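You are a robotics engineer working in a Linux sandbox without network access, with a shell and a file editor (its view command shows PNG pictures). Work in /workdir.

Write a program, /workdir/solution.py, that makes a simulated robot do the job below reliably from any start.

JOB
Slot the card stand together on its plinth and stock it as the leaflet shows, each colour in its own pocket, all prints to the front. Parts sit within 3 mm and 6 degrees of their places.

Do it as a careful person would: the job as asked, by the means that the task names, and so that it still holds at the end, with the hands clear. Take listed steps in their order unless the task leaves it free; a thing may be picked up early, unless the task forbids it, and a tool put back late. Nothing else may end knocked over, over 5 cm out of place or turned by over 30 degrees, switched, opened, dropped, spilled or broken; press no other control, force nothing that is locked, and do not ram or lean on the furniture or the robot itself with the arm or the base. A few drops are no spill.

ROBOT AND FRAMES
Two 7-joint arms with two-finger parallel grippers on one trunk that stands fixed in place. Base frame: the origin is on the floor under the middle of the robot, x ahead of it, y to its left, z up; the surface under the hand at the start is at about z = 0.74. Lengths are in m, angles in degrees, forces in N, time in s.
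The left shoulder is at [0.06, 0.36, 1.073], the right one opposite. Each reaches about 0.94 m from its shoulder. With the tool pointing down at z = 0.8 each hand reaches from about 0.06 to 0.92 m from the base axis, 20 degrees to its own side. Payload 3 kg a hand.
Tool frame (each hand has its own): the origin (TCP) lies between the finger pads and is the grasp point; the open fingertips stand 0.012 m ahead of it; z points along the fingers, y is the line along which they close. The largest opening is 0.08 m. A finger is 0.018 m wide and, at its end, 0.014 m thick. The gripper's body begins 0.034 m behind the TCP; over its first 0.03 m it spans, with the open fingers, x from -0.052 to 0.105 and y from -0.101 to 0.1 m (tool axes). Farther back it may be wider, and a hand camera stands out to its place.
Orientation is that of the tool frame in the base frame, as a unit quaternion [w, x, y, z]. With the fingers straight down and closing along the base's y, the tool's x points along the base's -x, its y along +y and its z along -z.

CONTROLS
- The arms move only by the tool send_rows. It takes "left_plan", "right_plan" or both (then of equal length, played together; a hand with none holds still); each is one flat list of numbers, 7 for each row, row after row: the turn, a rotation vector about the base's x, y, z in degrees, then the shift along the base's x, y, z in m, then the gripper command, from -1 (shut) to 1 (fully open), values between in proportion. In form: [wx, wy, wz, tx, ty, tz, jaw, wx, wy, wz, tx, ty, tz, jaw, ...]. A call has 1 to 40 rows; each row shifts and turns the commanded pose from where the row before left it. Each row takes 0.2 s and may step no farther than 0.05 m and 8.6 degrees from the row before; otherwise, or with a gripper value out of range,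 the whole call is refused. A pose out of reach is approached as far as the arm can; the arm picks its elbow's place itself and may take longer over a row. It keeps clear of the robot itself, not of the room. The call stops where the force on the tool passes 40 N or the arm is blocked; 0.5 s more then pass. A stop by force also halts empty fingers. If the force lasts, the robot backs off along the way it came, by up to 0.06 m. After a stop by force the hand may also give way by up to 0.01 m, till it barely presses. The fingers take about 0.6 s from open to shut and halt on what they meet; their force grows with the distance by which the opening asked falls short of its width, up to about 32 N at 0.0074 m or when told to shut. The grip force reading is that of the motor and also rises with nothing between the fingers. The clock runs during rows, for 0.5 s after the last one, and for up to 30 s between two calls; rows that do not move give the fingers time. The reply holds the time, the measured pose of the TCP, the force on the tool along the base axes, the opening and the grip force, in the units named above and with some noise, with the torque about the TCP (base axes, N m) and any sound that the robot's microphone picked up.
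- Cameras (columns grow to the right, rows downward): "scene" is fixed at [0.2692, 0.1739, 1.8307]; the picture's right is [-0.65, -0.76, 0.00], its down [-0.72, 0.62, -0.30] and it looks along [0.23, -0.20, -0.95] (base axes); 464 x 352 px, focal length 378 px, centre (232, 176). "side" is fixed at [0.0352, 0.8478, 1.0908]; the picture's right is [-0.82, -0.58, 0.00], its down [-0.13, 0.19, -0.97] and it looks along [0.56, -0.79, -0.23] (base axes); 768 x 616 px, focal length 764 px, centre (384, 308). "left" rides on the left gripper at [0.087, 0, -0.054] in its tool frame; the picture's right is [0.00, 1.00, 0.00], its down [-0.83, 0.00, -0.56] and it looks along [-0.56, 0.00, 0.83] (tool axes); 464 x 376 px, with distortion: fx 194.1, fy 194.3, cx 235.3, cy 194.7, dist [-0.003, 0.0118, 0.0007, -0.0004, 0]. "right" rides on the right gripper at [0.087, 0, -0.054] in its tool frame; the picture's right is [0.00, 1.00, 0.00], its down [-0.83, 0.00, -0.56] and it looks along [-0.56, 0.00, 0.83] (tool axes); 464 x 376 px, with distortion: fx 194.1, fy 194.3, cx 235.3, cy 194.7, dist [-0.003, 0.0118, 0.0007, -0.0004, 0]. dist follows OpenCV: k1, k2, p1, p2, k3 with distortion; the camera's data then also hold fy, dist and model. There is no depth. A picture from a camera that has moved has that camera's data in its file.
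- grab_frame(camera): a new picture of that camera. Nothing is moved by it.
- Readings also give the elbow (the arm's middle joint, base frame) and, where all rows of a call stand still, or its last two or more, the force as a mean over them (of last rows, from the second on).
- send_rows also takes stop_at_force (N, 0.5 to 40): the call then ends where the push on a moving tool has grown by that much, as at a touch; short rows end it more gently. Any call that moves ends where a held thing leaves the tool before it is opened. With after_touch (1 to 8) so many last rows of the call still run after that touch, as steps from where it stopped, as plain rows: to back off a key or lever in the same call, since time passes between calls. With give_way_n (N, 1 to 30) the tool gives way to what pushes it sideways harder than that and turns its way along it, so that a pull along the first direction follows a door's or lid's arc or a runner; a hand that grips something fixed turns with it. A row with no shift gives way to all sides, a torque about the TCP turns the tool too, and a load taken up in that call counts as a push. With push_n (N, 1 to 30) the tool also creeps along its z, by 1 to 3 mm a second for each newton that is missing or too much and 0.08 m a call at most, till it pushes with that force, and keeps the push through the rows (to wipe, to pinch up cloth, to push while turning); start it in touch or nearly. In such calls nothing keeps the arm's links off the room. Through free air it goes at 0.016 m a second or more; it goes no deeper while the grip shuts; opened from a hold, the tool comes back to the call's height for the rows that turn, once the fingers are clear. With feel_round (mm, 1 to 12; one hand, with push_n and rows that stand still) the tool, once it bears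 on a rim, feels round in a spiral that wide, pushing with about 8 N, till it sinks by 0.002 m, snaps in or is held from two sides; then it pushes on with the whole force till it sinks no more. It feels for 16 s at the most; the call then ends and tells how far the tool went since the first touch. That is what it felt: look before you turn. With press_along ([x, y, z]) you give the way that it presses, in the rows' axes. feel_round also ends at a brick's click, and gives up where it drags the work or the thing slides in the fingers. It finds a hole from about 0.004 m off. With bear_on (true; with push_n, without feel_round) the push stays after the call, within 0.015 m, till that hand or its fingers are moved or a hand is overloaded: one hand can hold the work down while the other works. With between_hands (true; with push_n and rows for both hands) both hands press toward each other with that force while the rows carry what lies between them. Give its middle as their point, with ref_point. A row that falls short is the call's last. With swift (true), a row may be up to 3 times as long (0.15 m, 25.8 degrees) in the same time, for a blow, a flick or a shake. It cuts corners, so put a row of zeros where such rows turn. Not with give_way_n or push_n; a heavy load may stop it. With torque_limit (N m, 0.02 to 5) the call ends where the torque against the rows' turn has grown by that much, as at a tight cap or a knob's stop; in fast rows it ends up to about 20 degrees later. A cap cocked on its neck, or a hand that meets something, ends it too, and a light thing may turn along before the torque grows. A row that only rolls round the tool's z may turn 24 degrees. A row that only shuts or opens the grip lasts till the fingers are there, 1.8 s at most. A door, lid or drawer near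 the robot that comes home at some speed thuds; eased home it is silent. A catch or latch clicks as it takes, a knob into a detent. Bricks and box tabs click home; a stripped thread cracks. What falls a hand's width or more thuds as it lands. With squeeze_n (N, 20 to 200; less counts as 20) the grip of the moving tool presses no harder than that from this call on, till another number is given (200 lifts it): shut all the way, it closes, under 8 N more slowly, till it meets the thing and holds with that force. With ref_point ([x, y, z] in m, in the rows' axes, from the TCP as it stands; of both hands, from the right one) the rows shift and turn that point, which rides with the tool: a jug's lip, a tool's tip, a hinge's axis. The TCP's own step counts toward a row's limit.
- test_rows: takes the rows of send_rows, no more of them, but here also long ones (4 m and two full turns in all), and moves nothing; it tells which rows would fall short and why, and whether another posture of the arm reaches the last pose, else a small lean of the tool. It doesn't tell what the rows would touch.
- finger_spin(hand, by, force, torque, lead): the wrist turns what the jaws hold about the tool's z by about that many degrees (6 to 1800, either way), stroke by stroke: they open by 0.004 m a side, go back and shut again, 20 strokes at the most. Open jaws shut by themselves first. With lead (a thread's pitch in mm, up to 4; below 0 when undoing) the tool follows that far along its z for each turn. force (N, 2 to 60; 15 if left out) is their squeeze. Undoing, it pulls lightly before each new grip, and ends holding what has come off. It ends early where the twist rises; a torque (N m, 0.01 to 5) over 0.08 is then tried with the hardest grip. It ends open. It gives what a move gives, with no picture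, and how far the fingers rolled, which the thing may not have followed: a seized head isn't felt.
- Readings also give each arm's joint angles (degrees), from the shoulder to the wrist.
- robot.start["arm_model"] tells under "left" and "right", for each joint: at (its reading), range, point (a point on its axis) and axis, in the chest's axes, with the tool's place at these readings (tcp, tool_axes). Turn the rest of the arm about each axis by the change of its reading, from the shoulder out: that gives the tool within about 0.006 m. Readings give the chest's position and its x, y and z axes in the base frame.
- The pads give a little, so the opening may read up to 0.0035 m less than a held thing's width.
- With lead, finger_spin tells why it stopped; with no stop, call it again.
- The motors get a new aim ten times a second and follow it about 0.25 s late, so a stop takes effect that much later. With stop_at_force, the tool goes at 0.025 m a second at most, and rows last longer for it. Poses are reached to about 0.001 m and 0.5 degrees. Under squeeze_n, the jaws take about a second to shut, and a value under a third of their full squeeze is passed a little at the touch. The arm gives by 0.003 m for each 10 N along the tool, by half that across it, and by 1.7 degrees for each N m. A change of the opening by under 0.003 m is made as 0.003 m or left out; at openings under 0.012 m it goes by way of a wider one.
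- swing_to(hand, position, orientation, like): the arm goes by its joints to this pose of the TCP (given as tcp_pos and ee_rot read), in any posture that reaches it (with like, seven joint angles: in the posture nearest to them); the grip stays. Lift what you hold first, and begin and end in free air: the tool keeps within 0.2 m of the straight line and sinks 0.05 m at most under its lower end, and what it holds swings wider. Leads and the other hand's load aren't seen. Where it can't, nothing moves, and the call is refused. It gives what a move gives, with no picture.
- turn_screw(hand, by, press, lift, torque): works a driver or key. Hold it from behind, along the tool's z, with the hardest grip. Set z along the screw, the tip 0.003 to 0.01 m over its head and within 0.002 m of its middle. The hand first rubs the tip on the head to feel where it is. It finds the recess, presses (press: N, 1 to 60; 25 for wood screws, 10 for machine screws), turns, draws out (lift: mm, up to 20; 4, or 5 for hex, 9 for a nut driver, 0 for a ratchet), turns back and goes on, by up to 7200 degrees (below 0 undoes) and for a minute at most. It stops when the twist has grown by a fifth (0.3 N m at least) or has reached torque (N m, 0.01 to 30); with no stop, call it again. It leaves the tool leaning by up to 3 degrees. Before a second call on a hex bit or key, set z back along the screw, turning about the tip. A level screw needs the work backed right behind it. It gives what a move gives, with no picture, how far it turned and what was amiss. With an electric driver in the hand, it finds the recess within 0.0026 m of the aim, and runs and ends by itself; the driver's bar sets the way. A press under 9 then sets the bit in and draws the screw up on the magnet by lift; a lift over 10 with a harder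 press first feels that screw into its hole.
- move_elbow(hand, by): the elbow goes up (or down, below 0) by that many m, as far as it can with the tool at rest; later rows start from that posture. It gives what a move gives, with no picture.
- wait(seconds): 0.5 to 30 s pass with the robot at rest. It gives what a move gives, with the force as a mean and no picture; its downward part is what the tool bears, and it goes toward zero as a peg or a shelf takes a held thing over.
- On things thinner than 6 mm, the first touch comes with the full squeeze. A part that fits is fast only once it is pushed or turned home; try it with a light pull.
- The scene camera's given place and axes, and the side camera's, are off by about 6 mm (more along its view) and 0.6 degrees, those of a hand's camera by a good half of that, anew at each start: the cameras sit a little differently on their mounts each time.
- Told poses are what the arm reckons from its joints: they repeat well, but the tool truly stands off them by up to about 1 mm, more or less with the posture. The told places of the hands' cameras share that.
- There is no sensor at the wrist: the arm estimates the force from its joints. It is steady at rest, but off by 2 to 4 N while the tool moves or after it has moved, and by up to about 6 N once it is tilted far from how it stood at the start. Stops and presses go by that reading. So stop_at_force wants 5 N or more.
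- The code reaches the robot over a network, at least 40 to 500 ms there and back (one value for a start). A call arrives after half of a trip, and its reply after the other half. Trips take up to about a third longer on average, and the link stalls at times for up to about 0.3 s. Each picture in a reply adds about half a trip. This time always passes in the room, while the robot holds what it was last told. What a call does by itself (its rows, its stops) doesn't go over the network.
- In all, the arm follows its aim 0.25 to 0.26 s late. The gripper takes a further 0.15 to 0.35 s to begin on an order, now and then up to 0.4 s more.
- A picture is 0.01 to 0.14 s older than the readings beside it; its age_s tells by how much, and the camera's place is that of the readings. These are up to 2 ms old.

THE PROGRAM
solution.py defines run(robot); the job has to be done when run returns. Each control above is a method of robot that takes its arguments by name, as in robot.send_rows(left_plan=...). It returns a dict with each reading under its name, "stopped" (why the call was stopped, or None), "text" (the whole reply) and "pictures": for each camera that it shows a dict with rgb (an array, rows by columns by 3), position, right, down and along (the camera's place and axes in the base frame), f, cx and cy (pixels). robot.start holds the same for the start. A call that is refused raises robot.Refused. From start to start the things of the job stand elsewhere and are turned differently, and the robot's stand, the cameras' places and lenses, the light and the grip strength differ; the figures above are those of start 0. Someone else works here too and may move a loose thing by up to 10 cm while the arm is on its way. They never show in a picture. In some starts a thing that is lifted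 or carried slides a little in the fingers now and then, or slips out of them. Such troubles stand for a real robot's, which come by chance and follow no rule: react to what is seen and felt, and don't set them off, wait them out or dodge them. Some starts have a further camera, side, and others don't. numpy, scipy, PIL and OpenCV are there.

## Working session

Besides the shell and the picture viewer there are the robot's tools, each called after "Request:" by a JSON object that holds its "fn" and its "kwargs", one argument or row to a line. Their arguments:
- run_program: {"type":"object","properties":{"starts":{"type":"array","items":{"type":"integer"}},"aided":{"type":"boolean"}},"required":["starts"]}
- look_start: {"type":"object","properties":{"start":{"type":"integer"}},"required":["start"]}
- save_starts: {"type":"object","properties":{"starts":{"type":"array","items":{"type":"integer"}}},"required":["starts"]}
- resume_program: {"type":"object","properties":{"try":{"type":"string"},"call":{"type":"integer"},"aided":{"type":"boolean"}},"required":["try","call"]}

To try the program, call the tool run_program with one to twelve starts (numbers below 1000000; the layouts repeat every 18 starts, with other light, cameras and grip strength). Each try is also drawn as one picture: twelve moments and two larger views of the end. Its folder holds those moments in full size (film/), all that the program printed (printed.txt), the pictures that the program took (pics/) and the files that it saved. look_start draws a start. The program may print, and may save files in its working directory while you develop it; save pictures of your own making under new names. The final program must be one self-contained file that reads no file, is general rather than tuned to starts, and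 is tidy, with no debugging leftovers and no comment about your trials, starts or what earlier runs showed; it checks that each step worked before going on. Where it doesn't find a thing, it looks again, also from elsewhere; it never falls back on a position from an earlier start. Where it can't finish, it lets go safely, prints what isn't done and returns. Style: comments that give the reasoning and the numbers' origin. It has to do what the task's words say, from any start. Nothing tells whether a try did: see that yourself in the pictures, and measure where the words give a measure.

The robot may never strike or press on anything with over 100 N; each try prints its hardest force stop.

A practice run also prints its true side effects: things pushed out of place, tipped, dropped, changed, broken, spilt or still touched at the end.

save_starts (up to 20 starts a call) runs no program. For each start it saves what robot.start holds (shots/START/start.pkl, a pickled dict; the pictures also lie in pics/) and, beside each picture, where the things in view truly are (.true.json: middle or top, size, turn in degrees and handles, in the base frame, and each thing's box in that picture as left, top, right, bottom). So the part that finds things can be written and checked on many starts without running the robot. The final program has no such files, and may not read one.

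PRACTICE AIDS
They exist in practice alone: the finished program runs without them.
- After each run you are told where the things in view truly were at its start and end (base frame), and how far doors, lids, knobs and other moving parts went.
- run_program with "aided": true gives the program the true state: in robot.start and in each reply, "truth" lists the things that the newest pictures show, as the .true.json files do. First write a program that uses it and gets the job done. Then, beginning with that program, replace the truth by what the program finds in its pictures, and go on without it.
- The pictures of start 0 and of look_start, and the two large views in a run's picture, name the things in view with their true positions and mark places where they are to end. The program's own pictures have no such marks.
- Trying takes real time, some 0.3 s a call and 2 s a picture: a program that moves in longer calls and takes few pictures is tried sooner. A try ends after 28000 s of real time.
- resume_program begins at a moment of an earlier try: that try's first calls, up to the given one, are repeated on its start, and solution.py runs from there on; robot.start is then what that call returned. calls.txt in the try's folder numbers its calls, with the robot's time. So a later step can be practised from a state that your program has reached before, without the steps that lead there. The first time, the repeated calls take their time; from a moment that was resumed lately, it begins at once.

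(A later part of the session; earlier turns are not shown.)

View /workdir/v/a.png

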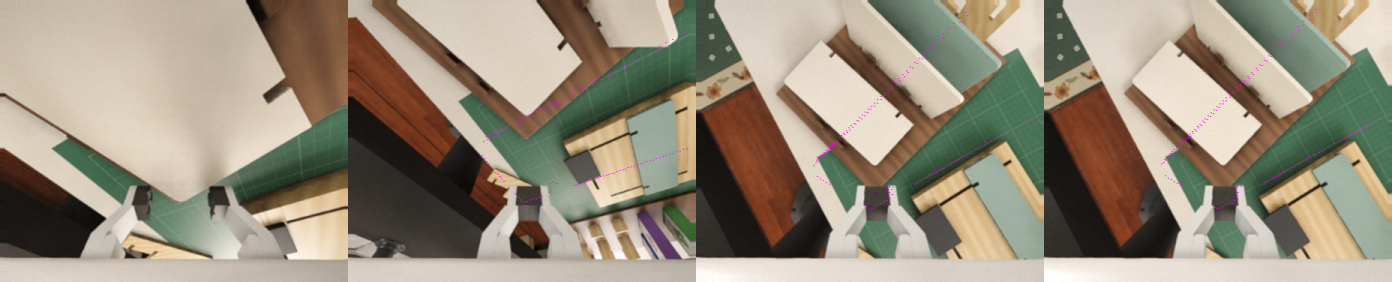

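```bash
cd /workdir && ls && wc -l src/*.py && cp -r src src_bak5 && cat src/j_job.py
```

```text
__pycache__
build.py
cal0.pkl
cal1.pkl
chk.py
core0.py
data
det.sh
dev.py
devlib.py
e1.py
e2.py
e3.py
ed.py
faces.pkl
ins.sh
lg.sh
lib.py
libdev.py
log0.pkl
log1.pkl
m1.py
m2.py
meas.py
off.py
offd.py
par.sh
pics
runs
shots
sizes.py
sl.sh
smoke.py
solution.py
src
src_bak1
src_bak2
src_bak3
src_bak4
start0
t.py
t10.py
t11.py
t12.py
t13.py
t14.py
t15.py
t16.py
t17.py
t18.py
t19.py
t2.py
t20.py
t21.py
t22.py
t23.py
t24.py
t25.py
t26.py
t27.py
t28.py
t3.py
t30.py
t31.py
t32.py
t33.py
t34.py
t35.py
t36.py
t4.py
t5.py
t6.py
t7.py
t8.py
t9.py
t_det.py
tools.py
tr.sh
v
vend.py
vm.py
vo.py
vs.py
vv.py
x1.py
x2.py
x3.py
x4.py
x5.py
x6.py
x7.py
x_collect.py
    82 src/a_head.py
   124 src/b_parts.py
   138 src/c_body.py
   233 src/d_sight.py
   375 src/e_find.py
   102 src/f_arm.py
   241 src/g_cell.py
    48 src/h_plan.py
   219 src/i_watch.py
   570 src/j_job.py
  2132 total
# ---------------------------------------------------------------- handling the parts

STAND_OFF = 55  # mm before a grasp; no part reaches more than 30 mm past the TCP toward the palm
TOUCH = 9       # N; the force reading strays by 4 N, one way or the other as the arm turns back
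HOME = 7.5      # mm; a part that hangs on an edge is at least 10 mm too high
# Where a part meets an edge it is tapped down at these offsets (mm, across and along its slot).
# A slot leaves 0.4 mm on either side, and the pictures are good to 1 mm, at worst to 3 mm.
RIM_TAPS = ((0.8, 0), (-0.8, 0), (0, 0), (1.6, 0), (-1.6, 0), (0, 1), (0, -1), (0.8, 1), (-0.8, -1),
            (0.8, -1), (-0.8, 1), (2.4, 0), (-2.4, 0))
NOTCH_TAPS = tuple((0, side * along) for along in (0.9, 1.8, 2.7, 3.6, 0.4, 1.3, 2.2) for side in (1, -1))


class Hands(Watch):
    """Picks parts up, sets them down and fits them into the stand."""

    def __init__(self, robot):
        super().__init__(robot)
        self.setbacks = []  # arms and tool poses that could not be reached

    def approach(self, arm, before, tool):
        try:
            self.travel(arm, before, tool)
        except NoWay:
            self.setbacks.append((arm, tool))
            raise

    def pick(self, thing, move, views):
        arm, grasp = move.arm, move.grasp
        self.approach(arm, back(thing.T @ grasp.T, STAND_OFF), thing.T @ grasp.T)
        view = self.shoot(arm)
        play = self.play_of(thing, 1.5)
        if (self.still_there(thing, [view], play, refit=False) is False
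                or not self.still_there(thing, views + [view], play)):
            raise Trouble(f"the {thing.name} has been moved")
        tool = thing.T @ grasp.T
        arm.jaws(move.opening)
        self.setbacks.append((arm, tool))  # until the grasp has worked
        arm.line(back(tool, 40))
        if arm.line(tool, step=5, stop_at_force=TOUCH):
            raise Trouble(f"the fingers met something at the {thing.name}")
        # Packs are cartons and get the softest grip; the rest is solid and needs a firm one.
        arm.width = grasp.width
        arm.jaws(0, squeeze_n=20 if thing.shape is PACK else 200)
        if not arm.holds:
            raise Trouble(f"the fingers missed the {thing.name}")
        self.setbacks.pop()
        thing.local, thing.parent, arm.lifted = inv(grasp.T), arm, -tool[2, :3]
        arm.line(raised(arm.aim, 40), step=10)
        self.check_hold(thing)

    @staticmethod
    def check_hold(thing):
        if not thing.parent.holds:
            raise Trouble(f"the {thing.name} has slipped out")

    def recover(self):
        """After a trouble: notes what has left the hands, and takes them up and clear."""
        for arm in self.arms:
            load = self.load(arm)
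            # The robot may report a slip only now, as a stop of the first move.
            with contextlib.suppress(Trouble):
                if load and not arm.holds:
                    self.lose(load)
                    arm.jaws(min(arm.width + 10, 80))
                    arm.line(raised(arm.aim, 50), step=15)
                elif (load or arm.opening) and self.room_to_things(arm, arm.joints, self.obstacles())[0] > 12:
                    continue
                elif load:
                    lifts = [raised(arm.aim, mm) for mm in range(10, 140, 10)]
                    room = self.room_to_things(arm, arm.model.solve(lifts, arm.joints)[0], self.obstacles())
                    arm.line(lifts[np.argmax(room > 12)], step=8)
                else:
                    arm.jaws(max(arm.opening, min(arm.gap + 10, 80)))
                    arm.line(back(arm.aim, STAND_OFF), step=10)

    @staticmethod
    def grip_play(thing, height=0.03):
        """The pads fix a part across the fingers; between them it can shift and turn. Its height
        keeps to the guess, since one rim of a 5 mm edge is easily taken for the other."""
        across, upward = abs(thing.local[1, :3]) > 0.7, abs(thing.T[2, :3]) > 0.7
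        # Of the sign little more than its foot shows, which cannot tell a shift from a tilt.
        mm, degrees = (0.7, 0.05) if thing.shape is SIGN else (2.5, 3)
        return spread(np.select([across, upward], [0.4, height], mm), np.where(across, degrees, 0.25))

    def find_in_hand(self, thing, views):
        """A part can slide in the fingers by more than a fit spans, the way its weight pulls now
        or did when it was lifted, and it can turn between the pads."""
        # The sign's foot alone would show a turn, and the dark slot under it looks the same.
        arm, slides = thing.parent, [turn("y", 7), turn("y", -7)] * (thing.shape is not SIGN)
        for down in np.unique(np.round([-arm.tool[2, :3], arm.lifted], 1), axis=0):
            slides += [shift(*down * [mm, 0, mm]) for mm in (5.5, 11, 16.5, -5.5)]
        self.best_guess(thing, views, self.grip_play(thing),
                        [slide @ thing.local for slide in slides], self.grip_play(thing, 1))

    def measure(self, thing, arms):
        """Fits the stand and a part at it to a picture from each hand, the one that holds first."""
        plinth, views = self.scene.plinth, [self.shoot(arm) for arm in arms]
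        held = thing.parent in self.arms
        seated = [part for part in self.scene.family(plinth) if part is not plinth and part is not thing]
        before = {part: part.local for part in seated + [plinth]}
        free = {plinth: STAND_PLAY, thing: self.grip_play(thing) if held else seat_play(thing),
                **{view.stand: spread(1, 0.15) for view in views[1:]},
                **{part: spread(0.3, 0.2) for part in seated}}
        sight = fit(views, [plinth, thing] + seated, free, self.scene.known())
        if sight[thing][0] < 0.85:
            (self.find_in_hand if held else self.find_in_seat)(thing, views)
            sight = fit(views, [plinth, thing] + seated, free, self.scene.known(), (2, 1.5, 1.5))
        for part in seated:
            part.local = before[part]
        if share_of([sight[part] for part in before]) < 0.55:
            plinth.local = before[plinth]
            raise StandMoved("the stand is not as it was")
        if sight[thing][0] < 0.5:
            raise Trouble(f"the {thing.name} is not as it should be")
        return views

    def heights(self, thing, goal):
        """How far (mm) above its seat a part clears all of the stand, and the rim of its slot."""
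        plinth, lifts = self.scene.plinth, np.arange(0, 130)
        stand = solids_of(self.scene.family(plinth))
        over = stand.clearance(thing.shape.boxes, [plinth.T @ shift(0, 0, lift) @ goal for lift in lifts])
        aside = stand.clearance(thing.shape.boxes, [plinth.T @ shift(2, -4.5, lift) @ goal for lift in lifts])
        return lifts[np.argmax(over > 6 * MM)], lifts[np.argmax(aside > 0)]

    def post_watcher(self, thing, tools):
        """The holding hand sees the part edge-on; the other one looks across its fingers.
        Returns the arms whose cameras see the part."""
        arm, across = thing.parent, tools[0][:3, 1]
        marks = outline(thing, tools[0] @ thing.local)
        far_out = abs((marks - marks.mean(0)) @ np.cross(across, [0, 0, 1]))
        try:
            self.look_at(self.other(arm), marks[far_out >= np.median(far_out)], 0.18,
                         lambda d: 2 * min(abs(d @ across), 0.65), arm.model.solve(tools, arm.joints)[0])
        except NoWay:
            return [arm]
        return [arm, self.other(arm)]

    @staticmethod
    def lower(arm, tool):
        """Down till the part bears on something, which should be at this pose of the tool.
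        The arm gives by 3 mm before the force tells. Says whether it did."""
        if arm.line(raised(tool, -7), step=2, stop_at_force=TOUCH):
            return True
        arm.line(tool)
        return False

    def tap_in(self, thing, taps, depth):
        """Taps a part that has met an edge down at one offset after another, till it sinks."""
        arm = thing.parent
        stuck, (along, across) = arm.aim, self.scene.plinth.T[:3, :2].T
        if thing.shape is CHEEK:
            along, across = across, along
        for a, b in taps:
            spot = pose((a * across + b * along) * MM) @ stuck
            arm.line(raised(arm.aim, 4), raised(spot, 4), raised(spot, 2))
            self.lower(arm, raised(spot, -depth))
            if arm.tool[2, 3] < stuck[2, 3] - 4 * MM:
                break

    def insert(self, thing, move):
        arm, plinth = move.arm, self.scene.plinth
        goal = inv(plinth.T) @ move.goal
        clear, rim = self.heights(thing, goal)
        foot = np.array([thing.shape.low, thing.shape.low * [-1, -1, 1]])  # two opposite corners
        nudge, home = np.zeros(3), HOME

        def tool(up, rearward=0.0):
            return plinth.T @ shift(0, rearward, up) @ goal @ pose(nudge) @ inv(thing.local)

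        def errors():
            return put(inv(plinth.T @ goal) @ thing.T, foot) - foot

        def height():
            return errors()[:, 2].max() / MM

        self.approach(arm, tool(max(clear + 15, 100)), tool(0))
        self.check_hold(thing)
        if self.still_there(plinth, [self.shoot(arm)], spread((2, 2, 1), (0.1, 0.1, 1)), refit=False) is False:
            raise StandMoved("the stand has been moved")
        arm.line(tool(clear + 15))
        arms = self.post_watcher(thing, [tool(rim), tool(0), tool(clear + 15), back(tool(0), STAND_OFF)])
        self.measure(thing, arms)
        # Risers and boards behind a part rise higher than those before it, so it first keeps shy of them.
        arm.line(tool(clear + 10, -1.5))
        if arm.line(tool(rim + 8, -1.5), step=4, stop_at_force=TOUCH):
            arm.line(raised(arm.aim, 6))
        for _ in range(4):
            self.measure(thing, arms)
            arm.line(tool(height()), tool(height() - 1.5))
            if not self.lower(arm, tool(0)) or height() > 2.5:
                self.measure(thing, arms)
            tilt = np.diff(errors()[:, 2])[0]
            if thing.shape is PACK:
                # A pack has 3.5 mm of room on either side, and turns in its soft grip on what it meets.
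                nudge[0] -= np.clip(tilt, -2.5 * MM, 2.5 * MM)
            elif abs(tilt) < 4 * MM:
                # A board first enters the cheeks' notches, and then its own have to meet the cheeks.
                stages = [(RIM_TAPS, home, np.inf)]
                if thing in self.scene.boards:
                    stages = [(RIM_TAPS, BOARD_NOTCH + 7, np.inf), (NOTCH_TAPS, home, BOARD_NOTCH + 7)]
                for taps, low, high in stages:
                    if low < height() < high:
                        # Once it has hung, it must come clearly lower than that to count as home.
                        home = min(home, height() - 3)
                        self.tap_in(thing, taps, height())
            if height() < home:
                break
            arm.line(raised(arm.aim, max(rim + 8 - errors()[:, 2].min() / MM, 6)), step=5)
        else:
            raise Trouble(f"the {thing.name} does not go in")
        # Let go, it sinks straight down and stands level; a slot leaves it no play to speak of.
        settled = goal @ pose(errors().mean(0) * [1, 1, 0] * (thing not in self.scene.racked))
        self.let_go(thing, move, plinth)
        thing.local = settled
        return self.measure(thing, arms)

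    def set_down(self, thing, move):
        arm = move.arm

        def tool(up):
            return raised(move.goal, up) @ inv(thing.local)

        self.approach(arm, tool(25), tool(0))
        self.check_hold(thing)
        # A flat part stands only if it is put down within 3 degrees of upright; that takes two views.
        if thing in self.scene.racked:
            arms = self.post_watcher(thing, [tool(25), tool(0), back(tool(0), STAND_OFF)])
            if len(arms) == 2:
                self.find_in_hand(thing, [self.shoot(each) for each in arms])
        else:
            self.find_in_hand(thing, [self.shoot(arm)])
        arm.line(tool(12))
        if not self.lower(arm, tool(0)):
            self.lower(arm, tool(-8))
        self.let_go(thing, move, None)

    def let_go(self, thing, move, base):
        self.check_hold(thing)
        move.arm.jaws(move.release)
        thing.attach(base)
        move.arm.line(back(move.arm.aim, STAND_OFF), step=15)


# ---------------------------------------------------------------- planning the moves

# In the plinth's frame: what the finished stand takes up, and where the hands work at it.
STAND_SPACE = boxes_mm([[-104, 104, -92, 92, 1, 200]])
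WORK_SPACE = boxes_mm([[-150, 150, -270, 110, -16, 200]])


class Planner(Hands):
    """Works out which arm is to move which part, by which grasp, and where to."""

    def rate(self, arm, tools, widths, obstacles, plays):
        """For tool poses round a part: a cost (infinite if the hand cannot come, open and lift there)
        and the best opening, which exceeds the part's width by one of the `plays`."""
        costs, openings = np.full(len(tools), np.inf), np.zeros(len(tools))
        steep = -tools[:, 2, 2] > STEEP
        for width, play in itertools.product(np.unique(widths), plays):
            opening, some = min(width + play, 80), np.nonzero(steep & (widths == width))[0]
            room = np.full(len(some), 40.0)
            for gap, stage in ((opening, tools), (width, tools), (opening, back(tools, 18)),
                               (opening, back(tools, 45)), (opening, raised(tools, 30))):
                if len(some):
                    room = np.minimum(room, obstacles.clearance(hand_boxes(gap), stage[some], 0.012) / MM)
                    some, room = some[room > 1], room[room > 1]
            cost = 3 / room + 3 / (opening - width)
            better = cost < costs[some]
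            costs[some[better]], openings[some[better]] = cost[better], opening
        some = np.nonzero(costs < np.inf)[0]
        if len(some):
            postures, reach = arm.model.solve(tools[some])
            balls, radii = arm.model.balls(postures)
            free = (obstacles.to_points(balls).min(2) - radii).min(1) > 0.01
< truncated lines 380-388 >
...ort = 6 / np.maximum(reach, 3) + 1.5 * (1 + tools[some, 2, 2]) + odd
            costs[some] += np.where(free & (reach > 3), effort, np.inf)
        for tool in (tool for which, tool in self.setbacks if which is arm):
            costs += 4 * np.exp(-np.linalg.norm((tools - tool)[:, :3] * [3, 3, 3, 30], axis=(1, 2)))
        return costs, openings

    def moves(self, arm, thing, start, goals, obstacles):
        """The moves of a part from `start` to one of the goals in one grasp, the best first.
        Without a start, the arm has the part in its hand."""
        if start is None:
            grasps = [Grasp(inv(thing.local), arm.width, 0)] * (thing.parent is arm)
        else:
            grasps = grasps_for(thing.shape)
        holds, widths = np.array([g.T for g in grasps]).reshape(-1, 4, 4), np.array([g.width for g in grasps])
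        goals = np.asarray(goals)
        suits = (-(goals[:, None, 2, :3] * holds[:, :3, 2]).sum(2) > STEEP).any(0)
        costs, openings = np.where(suits, [g.cost for g in grasps], np.inf), np.zeros(len(grasps))
        if start is not None:
            more, openings[suits] = self.rate(arm, start @ holds[suits], widths[suits], obstacles, (18, 10, 6))
            costs[suits] += more
        best = [i for i in np.argsort(costs)[:max(3000 // len(goals), 24)] if costs[i] < np.inf]
        if not best:
            return []
        pairs = np.array(list(itertools.product(best, range(len(goals)))))
        more, releases = self.rate(arm, goals[pairs[:, 1]] @ holds[pairs[:, 0]], widths[pairs[:, 0]], obstacles, (10, 6))
        total = costs[pairs[:, 0]] + more
        return [Move(total[k], arm, grasps[pairs[k, 0]], goals[pairs[k, 1]], openings[pairs[k, 0]], releases[k])
                for k in np.argsort(total)[:200] if total[k] < np.inf]

    def options(self, thing, start, goals, obstacles):
        """For each goal that one grasp can reach, the best move of either arm; the best first."""
        best = {}
        for move in sorted((m for arm in self.arms for m in self.moves(arm, thing, start, goals, obstacles)),
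                           key=lambda move: move.cost):
            best.setdefault(move.goal.tobytes(), move)
        return list(best.values())

    def spots(self, thing):
        """Places with much room round them, on the tray or on the table between the things."""
        scene = self.scene
        bases = [base for base in (scene.tray, scene.rack, scene.plinth) if base.local is not None]
        hull = cv2.convexHull(np.float32(np.concatenate([put(b.T, b.shape.corners)[:, :2] for b in bases])))
        places = np.array([[x, y, TABLE + 0.01] for x, y in grid(Scene.REGION, 0.015).reshape(-1, 2)
                           if cv2.pointPolygonTest(hull, (x, y), True) > 0.03])
        room = np.minimum(solids_of(scene.known(thing, scene.tray)).to_points(places).min(1),
                          Solids([(WORK_SPACE, scene.plinth.T)]).to_points(places).min(1) + 0.04)
        inside = self.on_tray(places)
        places[:, 2] = TABLE + TRAY.high[2] * (inside > 0)
        score = np.where(abs(inside) > 0.03, np.minimum(room, 0.15) + 0.3 * np.minimum(abs(inside), 0.07), 0)
        chosen = []
        while len(chosen) < 4 and score.max() > 0.06:
            chosen.append(places[score.argmax()])
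            score[np.linalg.norm(places - chosen[-1], axis=1) < 0.09] = 0
        return chosen

    def on_tray(self, points):
        """How far inside the tray's edge the points lie."""
        return np.min(TRAY.high[:2] - abs(put(inv(self.scene.tray.T), points)[..., :2]), -1)

    def rest_poses(self, thing, turns):
        """Poses for a part to be left in, level and clear of everything."""
        obstacles, poses = self.obstacles(thing, self.scene.tray), []
        for spot, rest, yaw in itertools.product(self.spots(thing), resting(thing.shape, *turns), range(0, 360, 30)):
            T = pose(spot) @ turn("z", yaw + heading(self.scene.tray.T)) @ rest
            inside = self.on_tray(put(T, thing.shape.corners))
            level = inside.min() > 0 if spot[2] > TABLE else inside.max() < -0.01
            if level and obstacles.clearance(thing.shape.hull, raised(T, 12))[0] > 10 * MM:
                poses.append(T)
        return poses

    def route(self, thing, start, goals, obstacles, stops):
        """The cost of getting a part to a goal with so many stops to regrasp it, and the first move.
        At the last stop it stands upright; at the one before it may lie on any side."""
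        if stops == 0:
            return next(((move.cost, move) for move in self.options(thing, start, goals, obstacles)), (np.inf, None))
        turns = [np.eye(4)] if stops == 1 else [turn("x", 90), turn("x", -90)] + [
            turn("y", angle) for angle in (90, -90) if thing.shape is PACK]
        rests, routes = self.rest_poses(thing, turns), []
        for move in (self.options(thing, start, rests, obstacles) if rests else [])[:12 * stops]:
            routes.append((move.cost + self.route(thing, move.goal, goals, obstacles, stops - 1)[0], move))
            if sum(cost < np.inf for cost, _ in routes) == 3:
                break
        return min(routes, key=lambda route: route[0], default=(np.inf, None))

    def start_of(self, thing):
        return None if thing.parent in self.arms else thing.T

    def first_move(self, thing, goals, *without):
        """The first move of the shortest good route, or None."""
        obstacles, start = self.obstacles(thing, *without), self.start_of(thing)
        direct, move = self.route(thing, start, goals, obstacles, 0)
        if thing.shape is PACK and not thing.read and thing.T[2, 2] < 0.9:
            direct = np.inf  # stood up first, it can be read
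        # Beyond a cost of 5, a grasp is close to what the arm or the gaps allow. A flat part
        # topples easily, so it is put down only for more cause, and never on its side.
        flat = thing in self.scene.racked
        for stops in ((1,) if flat else (1, 2)) if direct > 5 + 3 * flat else ():
            cost, other = self.route(thing, start, goals, obstacles, stops)
            if min(cost, direct) < np.inf:
                return move if direct < cost - 1 else other
        return move

    def aside(self, thing, *without):
        """A move that gets a part out of the way, or None."""
        obstacles = self.obstacles(thing, *without)
        for axis, angles in (("x", [0]), ("x", [90, -90]), ("y", [90, -90]), ("y", [180])):
            turns = [turn(axis, angle) for angle in angles]
            rests = [T for T in self.rest_poses(thing, turns) if apart(T, thing.T)[0] > 50 or thing.parent]
            for move in self.options(thing, self.start_of(thing), rests, obstacles) if rests else []:
                return move
        return None

    def unblock(self, thing, plan, depth=2):
        """The part to move first, and its move: `plan` for the thing itself if that gives one,
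        else a neighbour without which it would."""
        move = plan()
        if move:
            return thing, move
        others = [other for other in self.loose_things() if other is not thing]
        places = [thing.T[:3, 3], self.scene.plinth.T[:3, 3]]
        others.sort(key=lambda other: np.linalg.norm(other.T[:3, 3] - places, axis=1).min())
        for count in (1, 2, 3, 5) if depth and not thing.parent in self.arms else ():
            for blockers in itertools.combinations(others[:max(count, 5 - count)], count):
                if plan(*blockers):
                    for other in blockers:
                        with contextlib.suppress(NoWay):
                            return self.unblock(other, functools.partial(self.aside, other), depth - 1)
        raise NoWay(f"there is no way to grasp the {thing.name}")

    def next_move(self, thing, seat):
        """The part to move next so as to seat this one, and its move."""
        held = next((load for load in map(self.load, self.arms) if load), None)
        stand = Solids([(STAND_SPACE, self.scene.plinth.T)])
        strays = [other for other in self.loose_things()
                  if other is not thing and stand.clearance(other.shape.boxes, other.T)[0] < 0]
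        if held is thing or not (held or strays):
            return self.unblock(thing, functools.partial(self.first_move, thing, self.goals(thing, seat)))
        stray = held or max(strays, key=lambda other: other.T[2, 3])
        return self.unblock(stray, functools.partial(self.aside, stray))

    def goals(self, thing, seat):
        both_ways = thing in self.scene.boards + self.scene.shelves
        return [self.scene.plinth.T @ seat @ turn("z", yaw) for yaw in (0, 180)[:1 + both_ways]]


# ---------------------------------------------------------------- the job

class Job(Planner):
    def __init__(self, robot):
        super().__init__(robot)
        self.done = []  # parts and their seats

    def is_seated(self, thing, seat):
        """Within the task's 3 mm and 6 degrees, less what the pictures may be off."""
        middle = pose(thing.shape.middle)
        return thing.parent is self.scene.plinth and any(
            mm < 2.6 and degrees < 4.5 for mm, degrees in
            (apart(goal @ middle, thing.T @ middle) for goal in self.goals(thing, seat)))

    def advance(self, thing, seat):
        """One move that brings a part nearer to its seat."""
        for lost in [part for part in self.scene.things if part.local is None]:
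            self.search(lost)
        moved, move = self.next_move(thing, seat)
        if moved.parent not in self.arms:
            views = self.inspect(moved, move.arm)
            self.review(views, moved)
            if self.is_seated(thing, seat):
                return
            seen, (moved, move) = moved, self.next_move(thing, seat)
            self.pick(moved, move, views if moved is seen else self.inspect(moved, move.arm))
        if moved is thing and any(apart(move.goal, goal)[0] < 10 for goal in self.goals(thing, seat)):
            views = self.insert(thing, move)
            if thing.shape is PACK:
                self.read_label(thing, move.arm, views)
            if thing in self.scene.racked and self.is_seated(thing, seat):
                # A slot leaves less play than the measurement has error.
                thing.local = min((seat, seat @ turn("z", 180)), key=lambda T: apart(T, thing.local)[1])
        else:
            self.set_down(moved, move)

    def install(self, thing, seat):
        troubles, thing.seat = 0, seat
        for _ in range(24):
            try:
                self.advance(thing, seat)
                if self.is_seated(thing, seat):
                    return
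            except Trouble as trouble:
                troubles += 1
                self.recover()
                if troubles > 9:
                    raise
                if isinstance(trouble, StandMoved):
                    self.search_base(self.scene.plinth)
        raise Trouble(f"the {thing.name} does not come to sit in its place")

    def steps(self):
        """Parts and their seats in the leaflet's order. Where it leaves a choice, among the shelves
        and between the packs of a row, the one that is easiest to get at comes first."""
        scene, places = self.scene, seats()
        yield from zip(scene.cheeks + scene.boards, places)
        shelves = list(scene.shelves)
        for seat in places[8:5:-1]:
            shelf, _ = self.easiest([(shelf, seat) for shelf in shelves])
            shelves.remove(shelf)
            yield shelf, seat
        yield scene.sign, places[9]
        for row in (0, 2, 4):
            pair = list(zip(self.stock[row:row + 2], places[10 + row:]))
            first = self.easiest(pair)
            yield from sorted(pair, key=lambda step: step[0] is not first[0])

    def easiest(self, steps):
        def cost(step):
            thing = step[0]
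            return self.route(thing, thing.T, self.goals(*step), self.obstacles(thing), 0)[0]

        return min(steps, key=cost)

    def misplaced(self):
        """A last look at the whole stand from the front: the parts that are not in their seats."""
        plinth, views = self.scene.plinth, []
        front = -plinth.T[:3, 1]
        marks = np.concatenate([outline(thing) for thing in self.stock + [self.scene.sign]])
        for arm in self.arms:
            views += self.look_round(arm, marks, 0.24, 1, lambda d: 2 * min(d @ front, 0.6))
        parts = [thing for thing, _ in self.done]
        free = {plinth: STAND_PLAY, **{thing: spread(0.3, 0.2) for thing in parts},
                **{view.stand: spread(1, 0.15) for view in views}}
        before = [thing.local for thing in parts]
        sight = fit(views, [plinth] + parts, free, self.scene.known())
        for thing, local in zip(parts, before):
            thing.local = local
        for thing in self.scene.shelves + self.stock:
            if sight[thing][1] > 25:
                self.find_in_seat(thing, views)
        for thing in parts:
            if sight[thing][0] < 0.4 and sight[thing][1] > 40:
                self.inspect(thing, self.arm_for(thing.T[:3, 3]))
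        for pack in self.stock:
            self.scene.read_print(pack, views)
        return [(thing, seat) for thing, seat in self.done if not self.is_seated(thing, seat)]

    def build(self):
        for yaw in (0, 35, -35):
            try:
                self.survey(yaw)
                break
            except Trouble:
                self.recover()
                if yaw < 0:
                    raise
        for step in self.steps():
            self.install(*step)
            self.done.append(step)
        for thing, _ in self.misplaced():
            # A shelf can be taken hold of only when its packs are out of the way.
            for pack in self.stock if thing.shape is SHELF else ():
                if abs((pack.local - thing.local)[1, 3]) < 10 * MM:
                    pack.attach(None)
        for step in self.done:
            if not self.is_seated(*step):
                self.install(*step)

    def stand_clear(self):
        """Puts down what a hand still holds, and takes both hands away."""
        for arm in self.arms:
            for _ in range(3):
                try:
                    load = self.load(arm)
                    if load:
                        self.set_down(*self.unblock(load, functools.partial(self.aside, load)))
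                    self.park(arm)
                    break
                except Trouble:
                    self.recover()


def run(robot):
    job = Job(robot)
    try:
        job.build()
    except Trouble as trouble:
        scene, done = job.scene, [thing for thing, _ in job.done]
        left = [thing.name for thing in scene.racked + scene.shelves + scene.packs if thing not in done]
        print(f"Stopped, since {trouble}. Not in place: {', '.join(left) or 'see above'}.")
    job.stand_clear()
```

```bash
cd /workdir && cat src/a_head.py src/b_parts.py src/c_body.py
```

```text
"""Slots the card stand together on its plinth and stocks it as its leaflet shows."""
import collections
import contextlib
import copy
import functools
import itertools

import cv2
import numpy as np
from scipy.spatial.transform import Rotation

MM = 0.001
DEG = np.pi / 180
TABLE = 0.74  # height of the table top, from the task
HANDS = ("left", "right")


# ---------------------------------------------------------------- poses (4 x 4 matrices)

def pose(place=(0, 0, 0), axes=None):
    out = np.eye(4)
    out[:3, 3] = place
    if axes is not None:
        out[:3, :3] = axes
    return out


def shift(x=0.0, y=0.0, z=0.0):
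    """A shift, in mm."""
    return pose(np.array([x, y, z]) * MM)


def turn(axis, degrees):
    return pose(axes=Rotation.from_euler(axis, degrees, degrees=True).as_matrix())


def inv(T):
    return np.linalg.inv(T)


def put(T, points):
    return np.asarray(points) @ T[:3, :3].T + T[:3, 3]


def from_twist(v):
    """The pose of a shift (m) and a rotation vector (rad); also for a stack of them."""
    v = np.asarray(v, float)
    out = np.zeros(v.shape[:-1] + (4, 4))
    out[..., :3, :3] = Rotation.from_rotvec(v[..., 3:].reshape(-1, 3)).as_matrix().reshape(v.shape[:-1] + (3, 3))
    out[..., :3, 3] = v[..., :3]
    out[..., 3, 3] = 1
    return out


def to_twist(T):
    return np.r_[T[:3, 3], Rotation.from_matrix(T[:3, :3]).as_rotvec()]


def apart(A, B):
    """Distance (mm) and angle (degrees) between two poses."""
    v = to_twist(inv(A) @ B)
    return np.linalg.norm(v[:3]) / MM, np.linalg.norm(v[3:]) / DEG


def between(A, B, share):
    return A @ from_twist(to_twist(inv(A) @ B) * share)


def heading(T):
    """Direction of the x axis, seen from above, in degrees."""
    return np.arctan2(T[1, 0], T[0, 0]) / DEG


def raised(T, mm):
    return shift(z=mm) @ T


def boxes_mm(rows):
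    """Boxes as (n, axis, low/high) in m, from rows [x0, x1, y0, y1, z0, z1] in mm."""
    return np.array(rows, float).reshape(-1, 3, 2) * MM


# ---------------------------------------------------------------- the parts
# Sizes are in mm, measured in close-ups of the hand cameras. In a part's own frame x points
# to the right, y to the rear and z up, as it is to stand in the finished stand.

class Shape:
    """A solid of boxes less cut-outs. `edges` holds, for each sharp edge, its two ends and
    the outward normals of the two faces that meet there."""

    def __init__(self, solid, cut=()):
        solid, cut = boxes_mm(solid), boxes_mm(cut)
        lines = [np.unique(np.round(np.r_[solid[:, a].ravel(), cut[:, a].ravel()], 8))
                 for a in range(3)]
        middles = np.stack(np.meshgrid(*[(g[1:] + g[:-1]) / 2 for g in lines], indexing="ij"), -1)

        def inside(boxes):
            m = middles[..., None, :]
            return ((m > boxes[:, :, 0]) & (m < boxes[:, :, 1])).all(-1).any(-1)

        full = inside(solid) & ~inside(cut)
        self.hull = solid
        self.boxes = self._merge(full, lines)
        self.edges = self._sharp_edges(full, lines)
        self.low, self.high = solid[:, :, 0].min(0), solid[:, :, 1].max(0)
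        self.middle = (self.low + self.high) / 2
        self.corners = self.edges[:, :2].reshape(-1, 3)

    def skin(self, pitch):
        """Points about `pitch` mm apart all over the surface, and their normals times their areas."""
        points, normals = [], []
        for box in self.boxes:
            size = box[:, 1] - box[:, 0]
            counts = np.ceil(size / (pitch * MM)).astype(int)
            for a, side in np.ndindex(3, 2):
                ticks = [box[i, 0] + (np.arange(n) + 0.5) * size[i] / n for i, n in enumerate(counts)]
                ticks[a] = box[a, side]
                face = np.stack(np.meshgrid(*ticks), -1).reshape(-1, 3)
                points.append(face)
                normals.append(np.tile(np.eye(3)[a] * (2 * side - 1) * size.prod() / size[a] / len(face),
                                       (len(face), 1)))
        points, normals = np.concatenate(points), np.concatenate(normals)
        bare = Solids([(self.boxes, np.eye(4))]).to_points(points + np.sign(normals) * 0.2 * MM).min(1) > 0
        return points[bare], normals[bare]

    @staticmethod
    def _merge(full, lines):
        boxes, left = [], full.copy()
        for first in np.argwhere(full):
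            if left[tuple(first)]:
                end = first + 1
                for a in range(3):
                    while end[a] < full.shape[a]:
                        end[a] += 1
                        if not full[tuple(map(slice, first, end))].all():
                            end[a] -= 1
                            break
                left[tuple(map(slice, first, end))] = False
                boxes.append([[lines[a][first[a]], lines[a][end[a]]] for a in range(3)])
        return np.array(boxes)

    @staticmethod
    def _sharp_edges(full, lines):
        # A grid line is an outer edge where just one of the four cells round it is solid.
        padded, edges = np.pad(full, 1), []
        for a in range(3):
            b, c = (a + 1) % 3, (a + 2) % 3
            cells = padded.transpose(a, b, c)
            for j, k in np.ndindex(len(lines[b]), len(lines[c])):
                last = None
                for i in range(len(lines[a]) - 1):
                    four = cells[i + 1, j:j + 2, k:k + 2]
                    normals = tuple(1 - 2 * np.argwhere(four)[0]) if four.sum() == 1 else None
                    if normals and normals == last:
                        edges[-1][1, a] = lines[a][i + 1]
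                    elif normals:
                        edge = np.zeros((4, 3))
                        edge[:2, a] = lines[a][i:i + 2]
                        edge[:2, b], edge[:2, c] = lines[b][j], lines[c][k]
                        edge[2, b], edge[3, c] = normals
                        edges.append(edge)
                    last = normals
        return np.array(edges)


CHEEK_X, CHEEK_Y = 70, 11  # middle of a long slot in the plinth
SIGN_Y = -74               # middle of the short slot
SLOT, SLOT_DEPTH = 2.9, 11  # half the width of every slot and notch; the parts are 5 mm thick
NOTCH_Y = (-54, -18, 18, 54)              # a cheek's notches, front to rear
NOTCH_FLOOR = (23.3, 23.3, 53.3, 83.3)
STEP_TOP = (37.3, 37.3, 67.3, 97.3, 109.3)  # front post, three steps, rear post
BOARD_HEIGHT = (58, 88, 88, 99.1)
BOARD_NOTCH = 10


def board_shape(height):
    shape = Shape([[-98, 98, -2.5, 2.5, 0, height]],
                  [[x - SLOT, x + SLOT, -2.5, 2.5, 0, BOARD_NOTCH] for x in (-CHEEK_X, CHEEK_X)])
    # The top corners are rounded over 6 mm, so no edge runs into them.
    ends = shape.edges[:, :2]
    corner = (abs(ends[..., 0]) > 97 * MM) & (ends[..., 2] > (height - 1) * MM)
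    along = np.sign(ends[:, ::-1] - ends)
    ends += along * corner[..., None] * 6 * MM
    shape.edges = shape.edges[~(corner.all(1) & (along[:, 0, 1] != 0))]
    return shape


PLINTH = Shape([[-100, 100, -89, 89, -16, 0]],
               [[x - SLOT, x + SLOT, CHEEK_Y - 68.4, CHEEK_Y + 68.4, -SLOT_DEPTH, 0]
                for x in (-CHEEK_X, CHEEK_X)]
               + [[-35.4, 35.4, SIGN_Y - SLOT, SIGN_Y + SLOT, -SLOT_DEPTH, 0]])
CHEEK = Shape([[-2.5, 2.5, a, b, 0, top]
               for a, b, top in zip((-68,) + NOTCH_Y, NOTCH_Y + (68,), STEP_TOP)],
              [[-2.5, 2.5, y - SLOT, y + SLOT, floor, 110] for y, floor in zip(NOTCH_Y, NOTCH_FLOOR)])
BOARDS = [board_shape(height) for height in BOARD_HEIGHT]
SIGN = Shape([[-35, 35, -2.5, 2.5, 0, 44]])
SHELF = Shape([[-90.5, 90.5, -14.7, 14.7, 0, 5], [-2.5, 2.5, -14.7, 14.7, 0, 60],
               [-90.5, -85.5, -14.7, 14.7, 0, 30], [85.5, 90.5, -14.7, 14.7, 0, 30]])
PACK = Shape([[-38, 38, -12, 12, -50, 50]])  # the print is on the face y = -12
RACK = Shape([[-118, 118, -158, 158, 0, 8]])  # holds the flat parts upright between low posts
TRAY = Shape([[-120, 120, -162.5, 162.5, 0, 8]])
# The leaflet's face is y = 0 and leans back by 30 degrees; the box takes in its prop as well.
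LEAFLET = Shape([[-211, 211, 0, 90, 0, 300]])
MAP_CELLS = [(x, z) for z in (35, 49, 63) for x in (85, 118)]  # front left ... rear right


# ---------------------------------------------------------------- the robot's body

DOWN = turn("y", 180)  # fingers down, camera toward the robot
# The hand camera in the tool frame, from the task.
CAMERA = pose([0.087, 0, -0.054], np.c_[[0, 1, 0], [-0.8278, 0, -0.5611], [-0.5611, 0, 0.8278]])
# The gripper in the tool frame: spans from the task, split into the palm with its chamfer,
# the flange, the camera and the camera's rod.
PALM = boxes_mm([[-44, 26, -101, 101, -46, -34], [-52, 32, -101, 101, -112, -42],
                 [-65, 65, -70, 70, -160, -112], [72, 106, -20, 20, -86, -41],
                 [30, 75, -9, 9, -112, -64]])


def finger_boxes(gap):
    """Both fingers at an opening in mm: 18 x 14 mm at the tip, 26 mm thick at the root."""
    g = gap / 2
    one = [[-9, 9, g, g + 14, -8, 12], [-10, 10, g, g + 21, -18, -8], [-11, 11, g + 1, g + 27, -40, -18]]
    return boxes_mm(one + [[a, b, -d, -c, e, f] for a, b, c, d, e, f in one])


class Solids:
    """Oriented boxes in the base frame: middles, axes (columns) and half sizes."""

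    def __init__(self, bodies):
        self.middle = np.concatenate([put(T, B.mean(2)) for B, T in bodies])
        self.axes = np.concatenate([np.tile(T[:3, :3], (len(B), 1, 1)) for B, T in bodies])
        self.half = np.concatenate([(B[:, :, 1] - B[:, :, 0]) / 2 for B, _ in bodies])

    @property
    def corners(self):
        signs = np.array(list(np.ndindex(2, 2, 2))) * 2 - 1
        return self.middle[:, None] + np.einsum("mij,mkj->mki", self.axes, signs * self.half[:, None])

    def to_points(self, points):
        """Distance from points (..., 3) to each box."""
        local = np.einsum("...mi,mij->...mj", points[..., None, :] - self.middle, self.axes)
        return np.linalg.norm(np.maximum(abs(local) - self.half, 0), axis=-1)

    def clearance(self, boxes, poses, far=0.04):
        """For each pose, how far `boxes` stay from these (separating axes; `far` at most)."""
        poses = np.asarray(poses).reshape(-1, 4, 4)
        middles = np.einsum("nij,bj->nbi", poses[:, :3, :3], boxes.mean(2)) + poses[:, None, :3, 3]
        half = (boxes[:, :, 1] - boxes[:, :, 0]) / 2
        n, b, m = np.nonzero(self.to_points(middles) - np.linalg.norm(half, axis=1)[:, None] < far)
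        own, other = poses[n, :3, :3].transpose(0, 2, 1), self.axes[m].transpose(0, 2, 1)
        crossed = np.cross(own[:, :, None], other[:, None]).reshape(-1, 9, 3)
        length = np.linalg.norm(crossed, axis=2, keepdims=True)
        lines = np.concatenate([own, other, np.where(length > 1e-4, crossed / (length + 1e-12), own[:, :1])], 1)
        gap = (abs(lines @ (middles[n, b] - self.middle[m])[..., None])
               - abs(lines @ poses[n, :3, :3]) @ half[b, :, None]
               - abs(lines @ self.axes[m]) @ self.half[m, :, None])
        out = np.full(len(poses), far)
        np.minimum.at(out, n, gap.max((1, 2)))
        return out

    def hide(self, points, eye):
        """Which of the points a box hides from the eye."""
        start = np.einsum("nmi,mij->nmj", points[:, None] - self.middle, self.axes)
        ray = np.einsum("mi,mij->mj", eye - self.middle, self.axes) - start
        ray[abs(ray) < 1e-9] = 1e-9
        a, b = (-self.half - start) / ray, (self.half - start) / ray
        enter, leave = np.minimum(a, b).max(2), np.maximum(a, b).min(2)
        return ((enter < leave) & (leave > 0) & (enter < 1)).any(1)


class Kinematics:
    """One arm after robot.start["arm_model"], for stacks of postures (joint angles in rad)."""

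    # Balls that cover the links, as (from joint, to joint, share of the way, bulge, radius).
    # The forearm meets the wrist from the side, and so bulges along the sixth joint's axis.
    BALLS = ([(1, 2, s, 0, 0.075) for s in (0, 0.5, 0.75, 1)] + [(3, 3, 0, 0, 0.085)]
             + [(3, 5, s, 0, 0.08) for s in (0.25, 0.45, 0.65, 0.85, 1)]
             + [(3, 5, 0.75, 0.065, 0.06), (3, 5, 1, 0.085, 0.062)])

    def __init__(self, model, chest):
        self.at = np.array(model["at"]) * DEG
        self.low, self.high = np.array(model["range"]).T * DEG
        self.points = put(chest, model["point"])
        axes = np.array(model["axis"]) @ chest[:3, :3].T
        self.axes = axes / np.linalg.norm(axes, axis=1, keepdims=True)
        self.home = chest @ pose(model["tcp"], Rotation.from_matrix(np.array(model["tool_axes"]).T).as_matrix())
        self.cross = np.cross(np.eye(3)[None], self.axes[:, None])
        self.side = np.sign(self.points[0, 1])  # 1 for the left arm, -1 for the right

    def chain(self, q):
        """Tool poses, and each joint's point and axis."""
        q = np.atleast_2d(q) - self.at
        R, p = np.tile(np.eye(3), (len(q), 1, 1)), np.zeros((len(q), 3))
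        points, axes = [], []
        for j, K in enumerate(self.cross):
            points.append(R @ self.points[j] + p)
            axes.append(R @ self.axes[j])
            angle = q[:, j, None, None]
            R = R @ (np.eye(3) + np.sin(angle) * K + (1 - np.cos(angle)) * (K @ K))
            p = points[-1] - R @ self.points[j]
        tool = np.tile(np.eye(4), (len(q), 1, 1))
        tool[:, :3, :3], tool[:, :3, 3] = R @ self.home[:3, :3], R @ self.home[:3, 3] + p
        return tool, np.stack(points, 1), np.stack(axes, 1)

    def balls(self, q):
        """Middles (n, balls, 3) and radii of the links, from the upper arm to the flange."""
        tool, points, axes = self.chain(q)
        middles = [points[:, a] + (points[:, b] - points[:, a]) * share - self.side * bulge * axes[:, 5]
                   for a, b, share, bulge, _ in self.BALLS]
        middles += [tool[:, :3, 3] - tool[:, :3, 2] * back for back in (0.17, 0.225)]
        return np.stack(middles, 1), np.array([ball[-1] for ball in self.BALLS] + [0.06, 0.065])

    def solve(self, poses, seed=None):
        """Postures for tool poses, and the room (degrees) each leaves to its joint limits,
        which is below 0 where the pose is out of reach. Without a seed the elbow is up."""
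        poses = np.asarray(poses).reshape(-1, 4, 4)
        if seed is None:
            q = np.tile(np.array([0, 15, 0, 120, 0, 45, 0]) * DEG, (len(poses), 1))
            wrist = poses[:, :3, 3] - 0.15 * poses[:, :3, 2] - self.points[0]
            q[:, 0] = -self.side * np.arctan2(wrist[:, 1], wrist[:, 0])
            twist = self.chain(q)[0][:, :3, :3].transpose(0, 2, 1) @ poses[:, :3, :3]
            roll = -self.side * np.arctan2(twist[:, 1, 0] - twist[:, 0, 1], twist[:, 0, 0] + twist[:, 1, 1])
            centre = (self.low[6] + self.high[6]) / 2
            q[:, 6] = (roll - centre + np.pi) % (2 * np.pi) + centre - np.pi
        else:
            q = np.broadcast_to(seed, (len(poses), 7)).copy()
        for step in range(24):
            tool, points, axes = self.chain(q)
            error = np.c_[poses[:, :3, 3] - tool[:, :3, 3], 0.3 * Rotation.from_matrix(
                poses[:, :3, :3] @ tool[:, :3, :3].transpose(0, 2, 1)).as_rotvec()]
            J = np.concatenate([np.cross(axes, tool[:, None, :3, 3] - points), 0.3 * axes], 2)
            back = J @ np.linalg.inv(J.transpose(0, 2, 1) @ J + 2e-4 * np.eye(6))
            # The spare freedom keeps the elbow up and the joints 25 degrees off their limits.
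            wish = np.maximum(self.low + 25 * DEG - q, 0) + np.minimum(self.high - 25 * DEG - q, 0)
            wish[:, 2] -= 0.25 * q[:, 2]
            wish *= step < 18 and seed is None
            move = (back @ (error - np.einsum("nj,njk->nk", wish, J))[..., None])[..., 0] + wish
            move *= np.minimum(1, 0.4 / (abs(move).max(1, keepdims=True) + 1e-9))
            q = np.clip(q + move, self.low, self.high)
        room = np.minimum(q - self.low, self.high - q)
        room[:, 3] = np.minimum(room[:, 3], q[:, 3] - 30 * DEG)  # at 27 degrees the arm is stretched
        return q, np.where(np.linalg.norm(error, axis=1) < MM, room.min(1) / DEG, -1)
```

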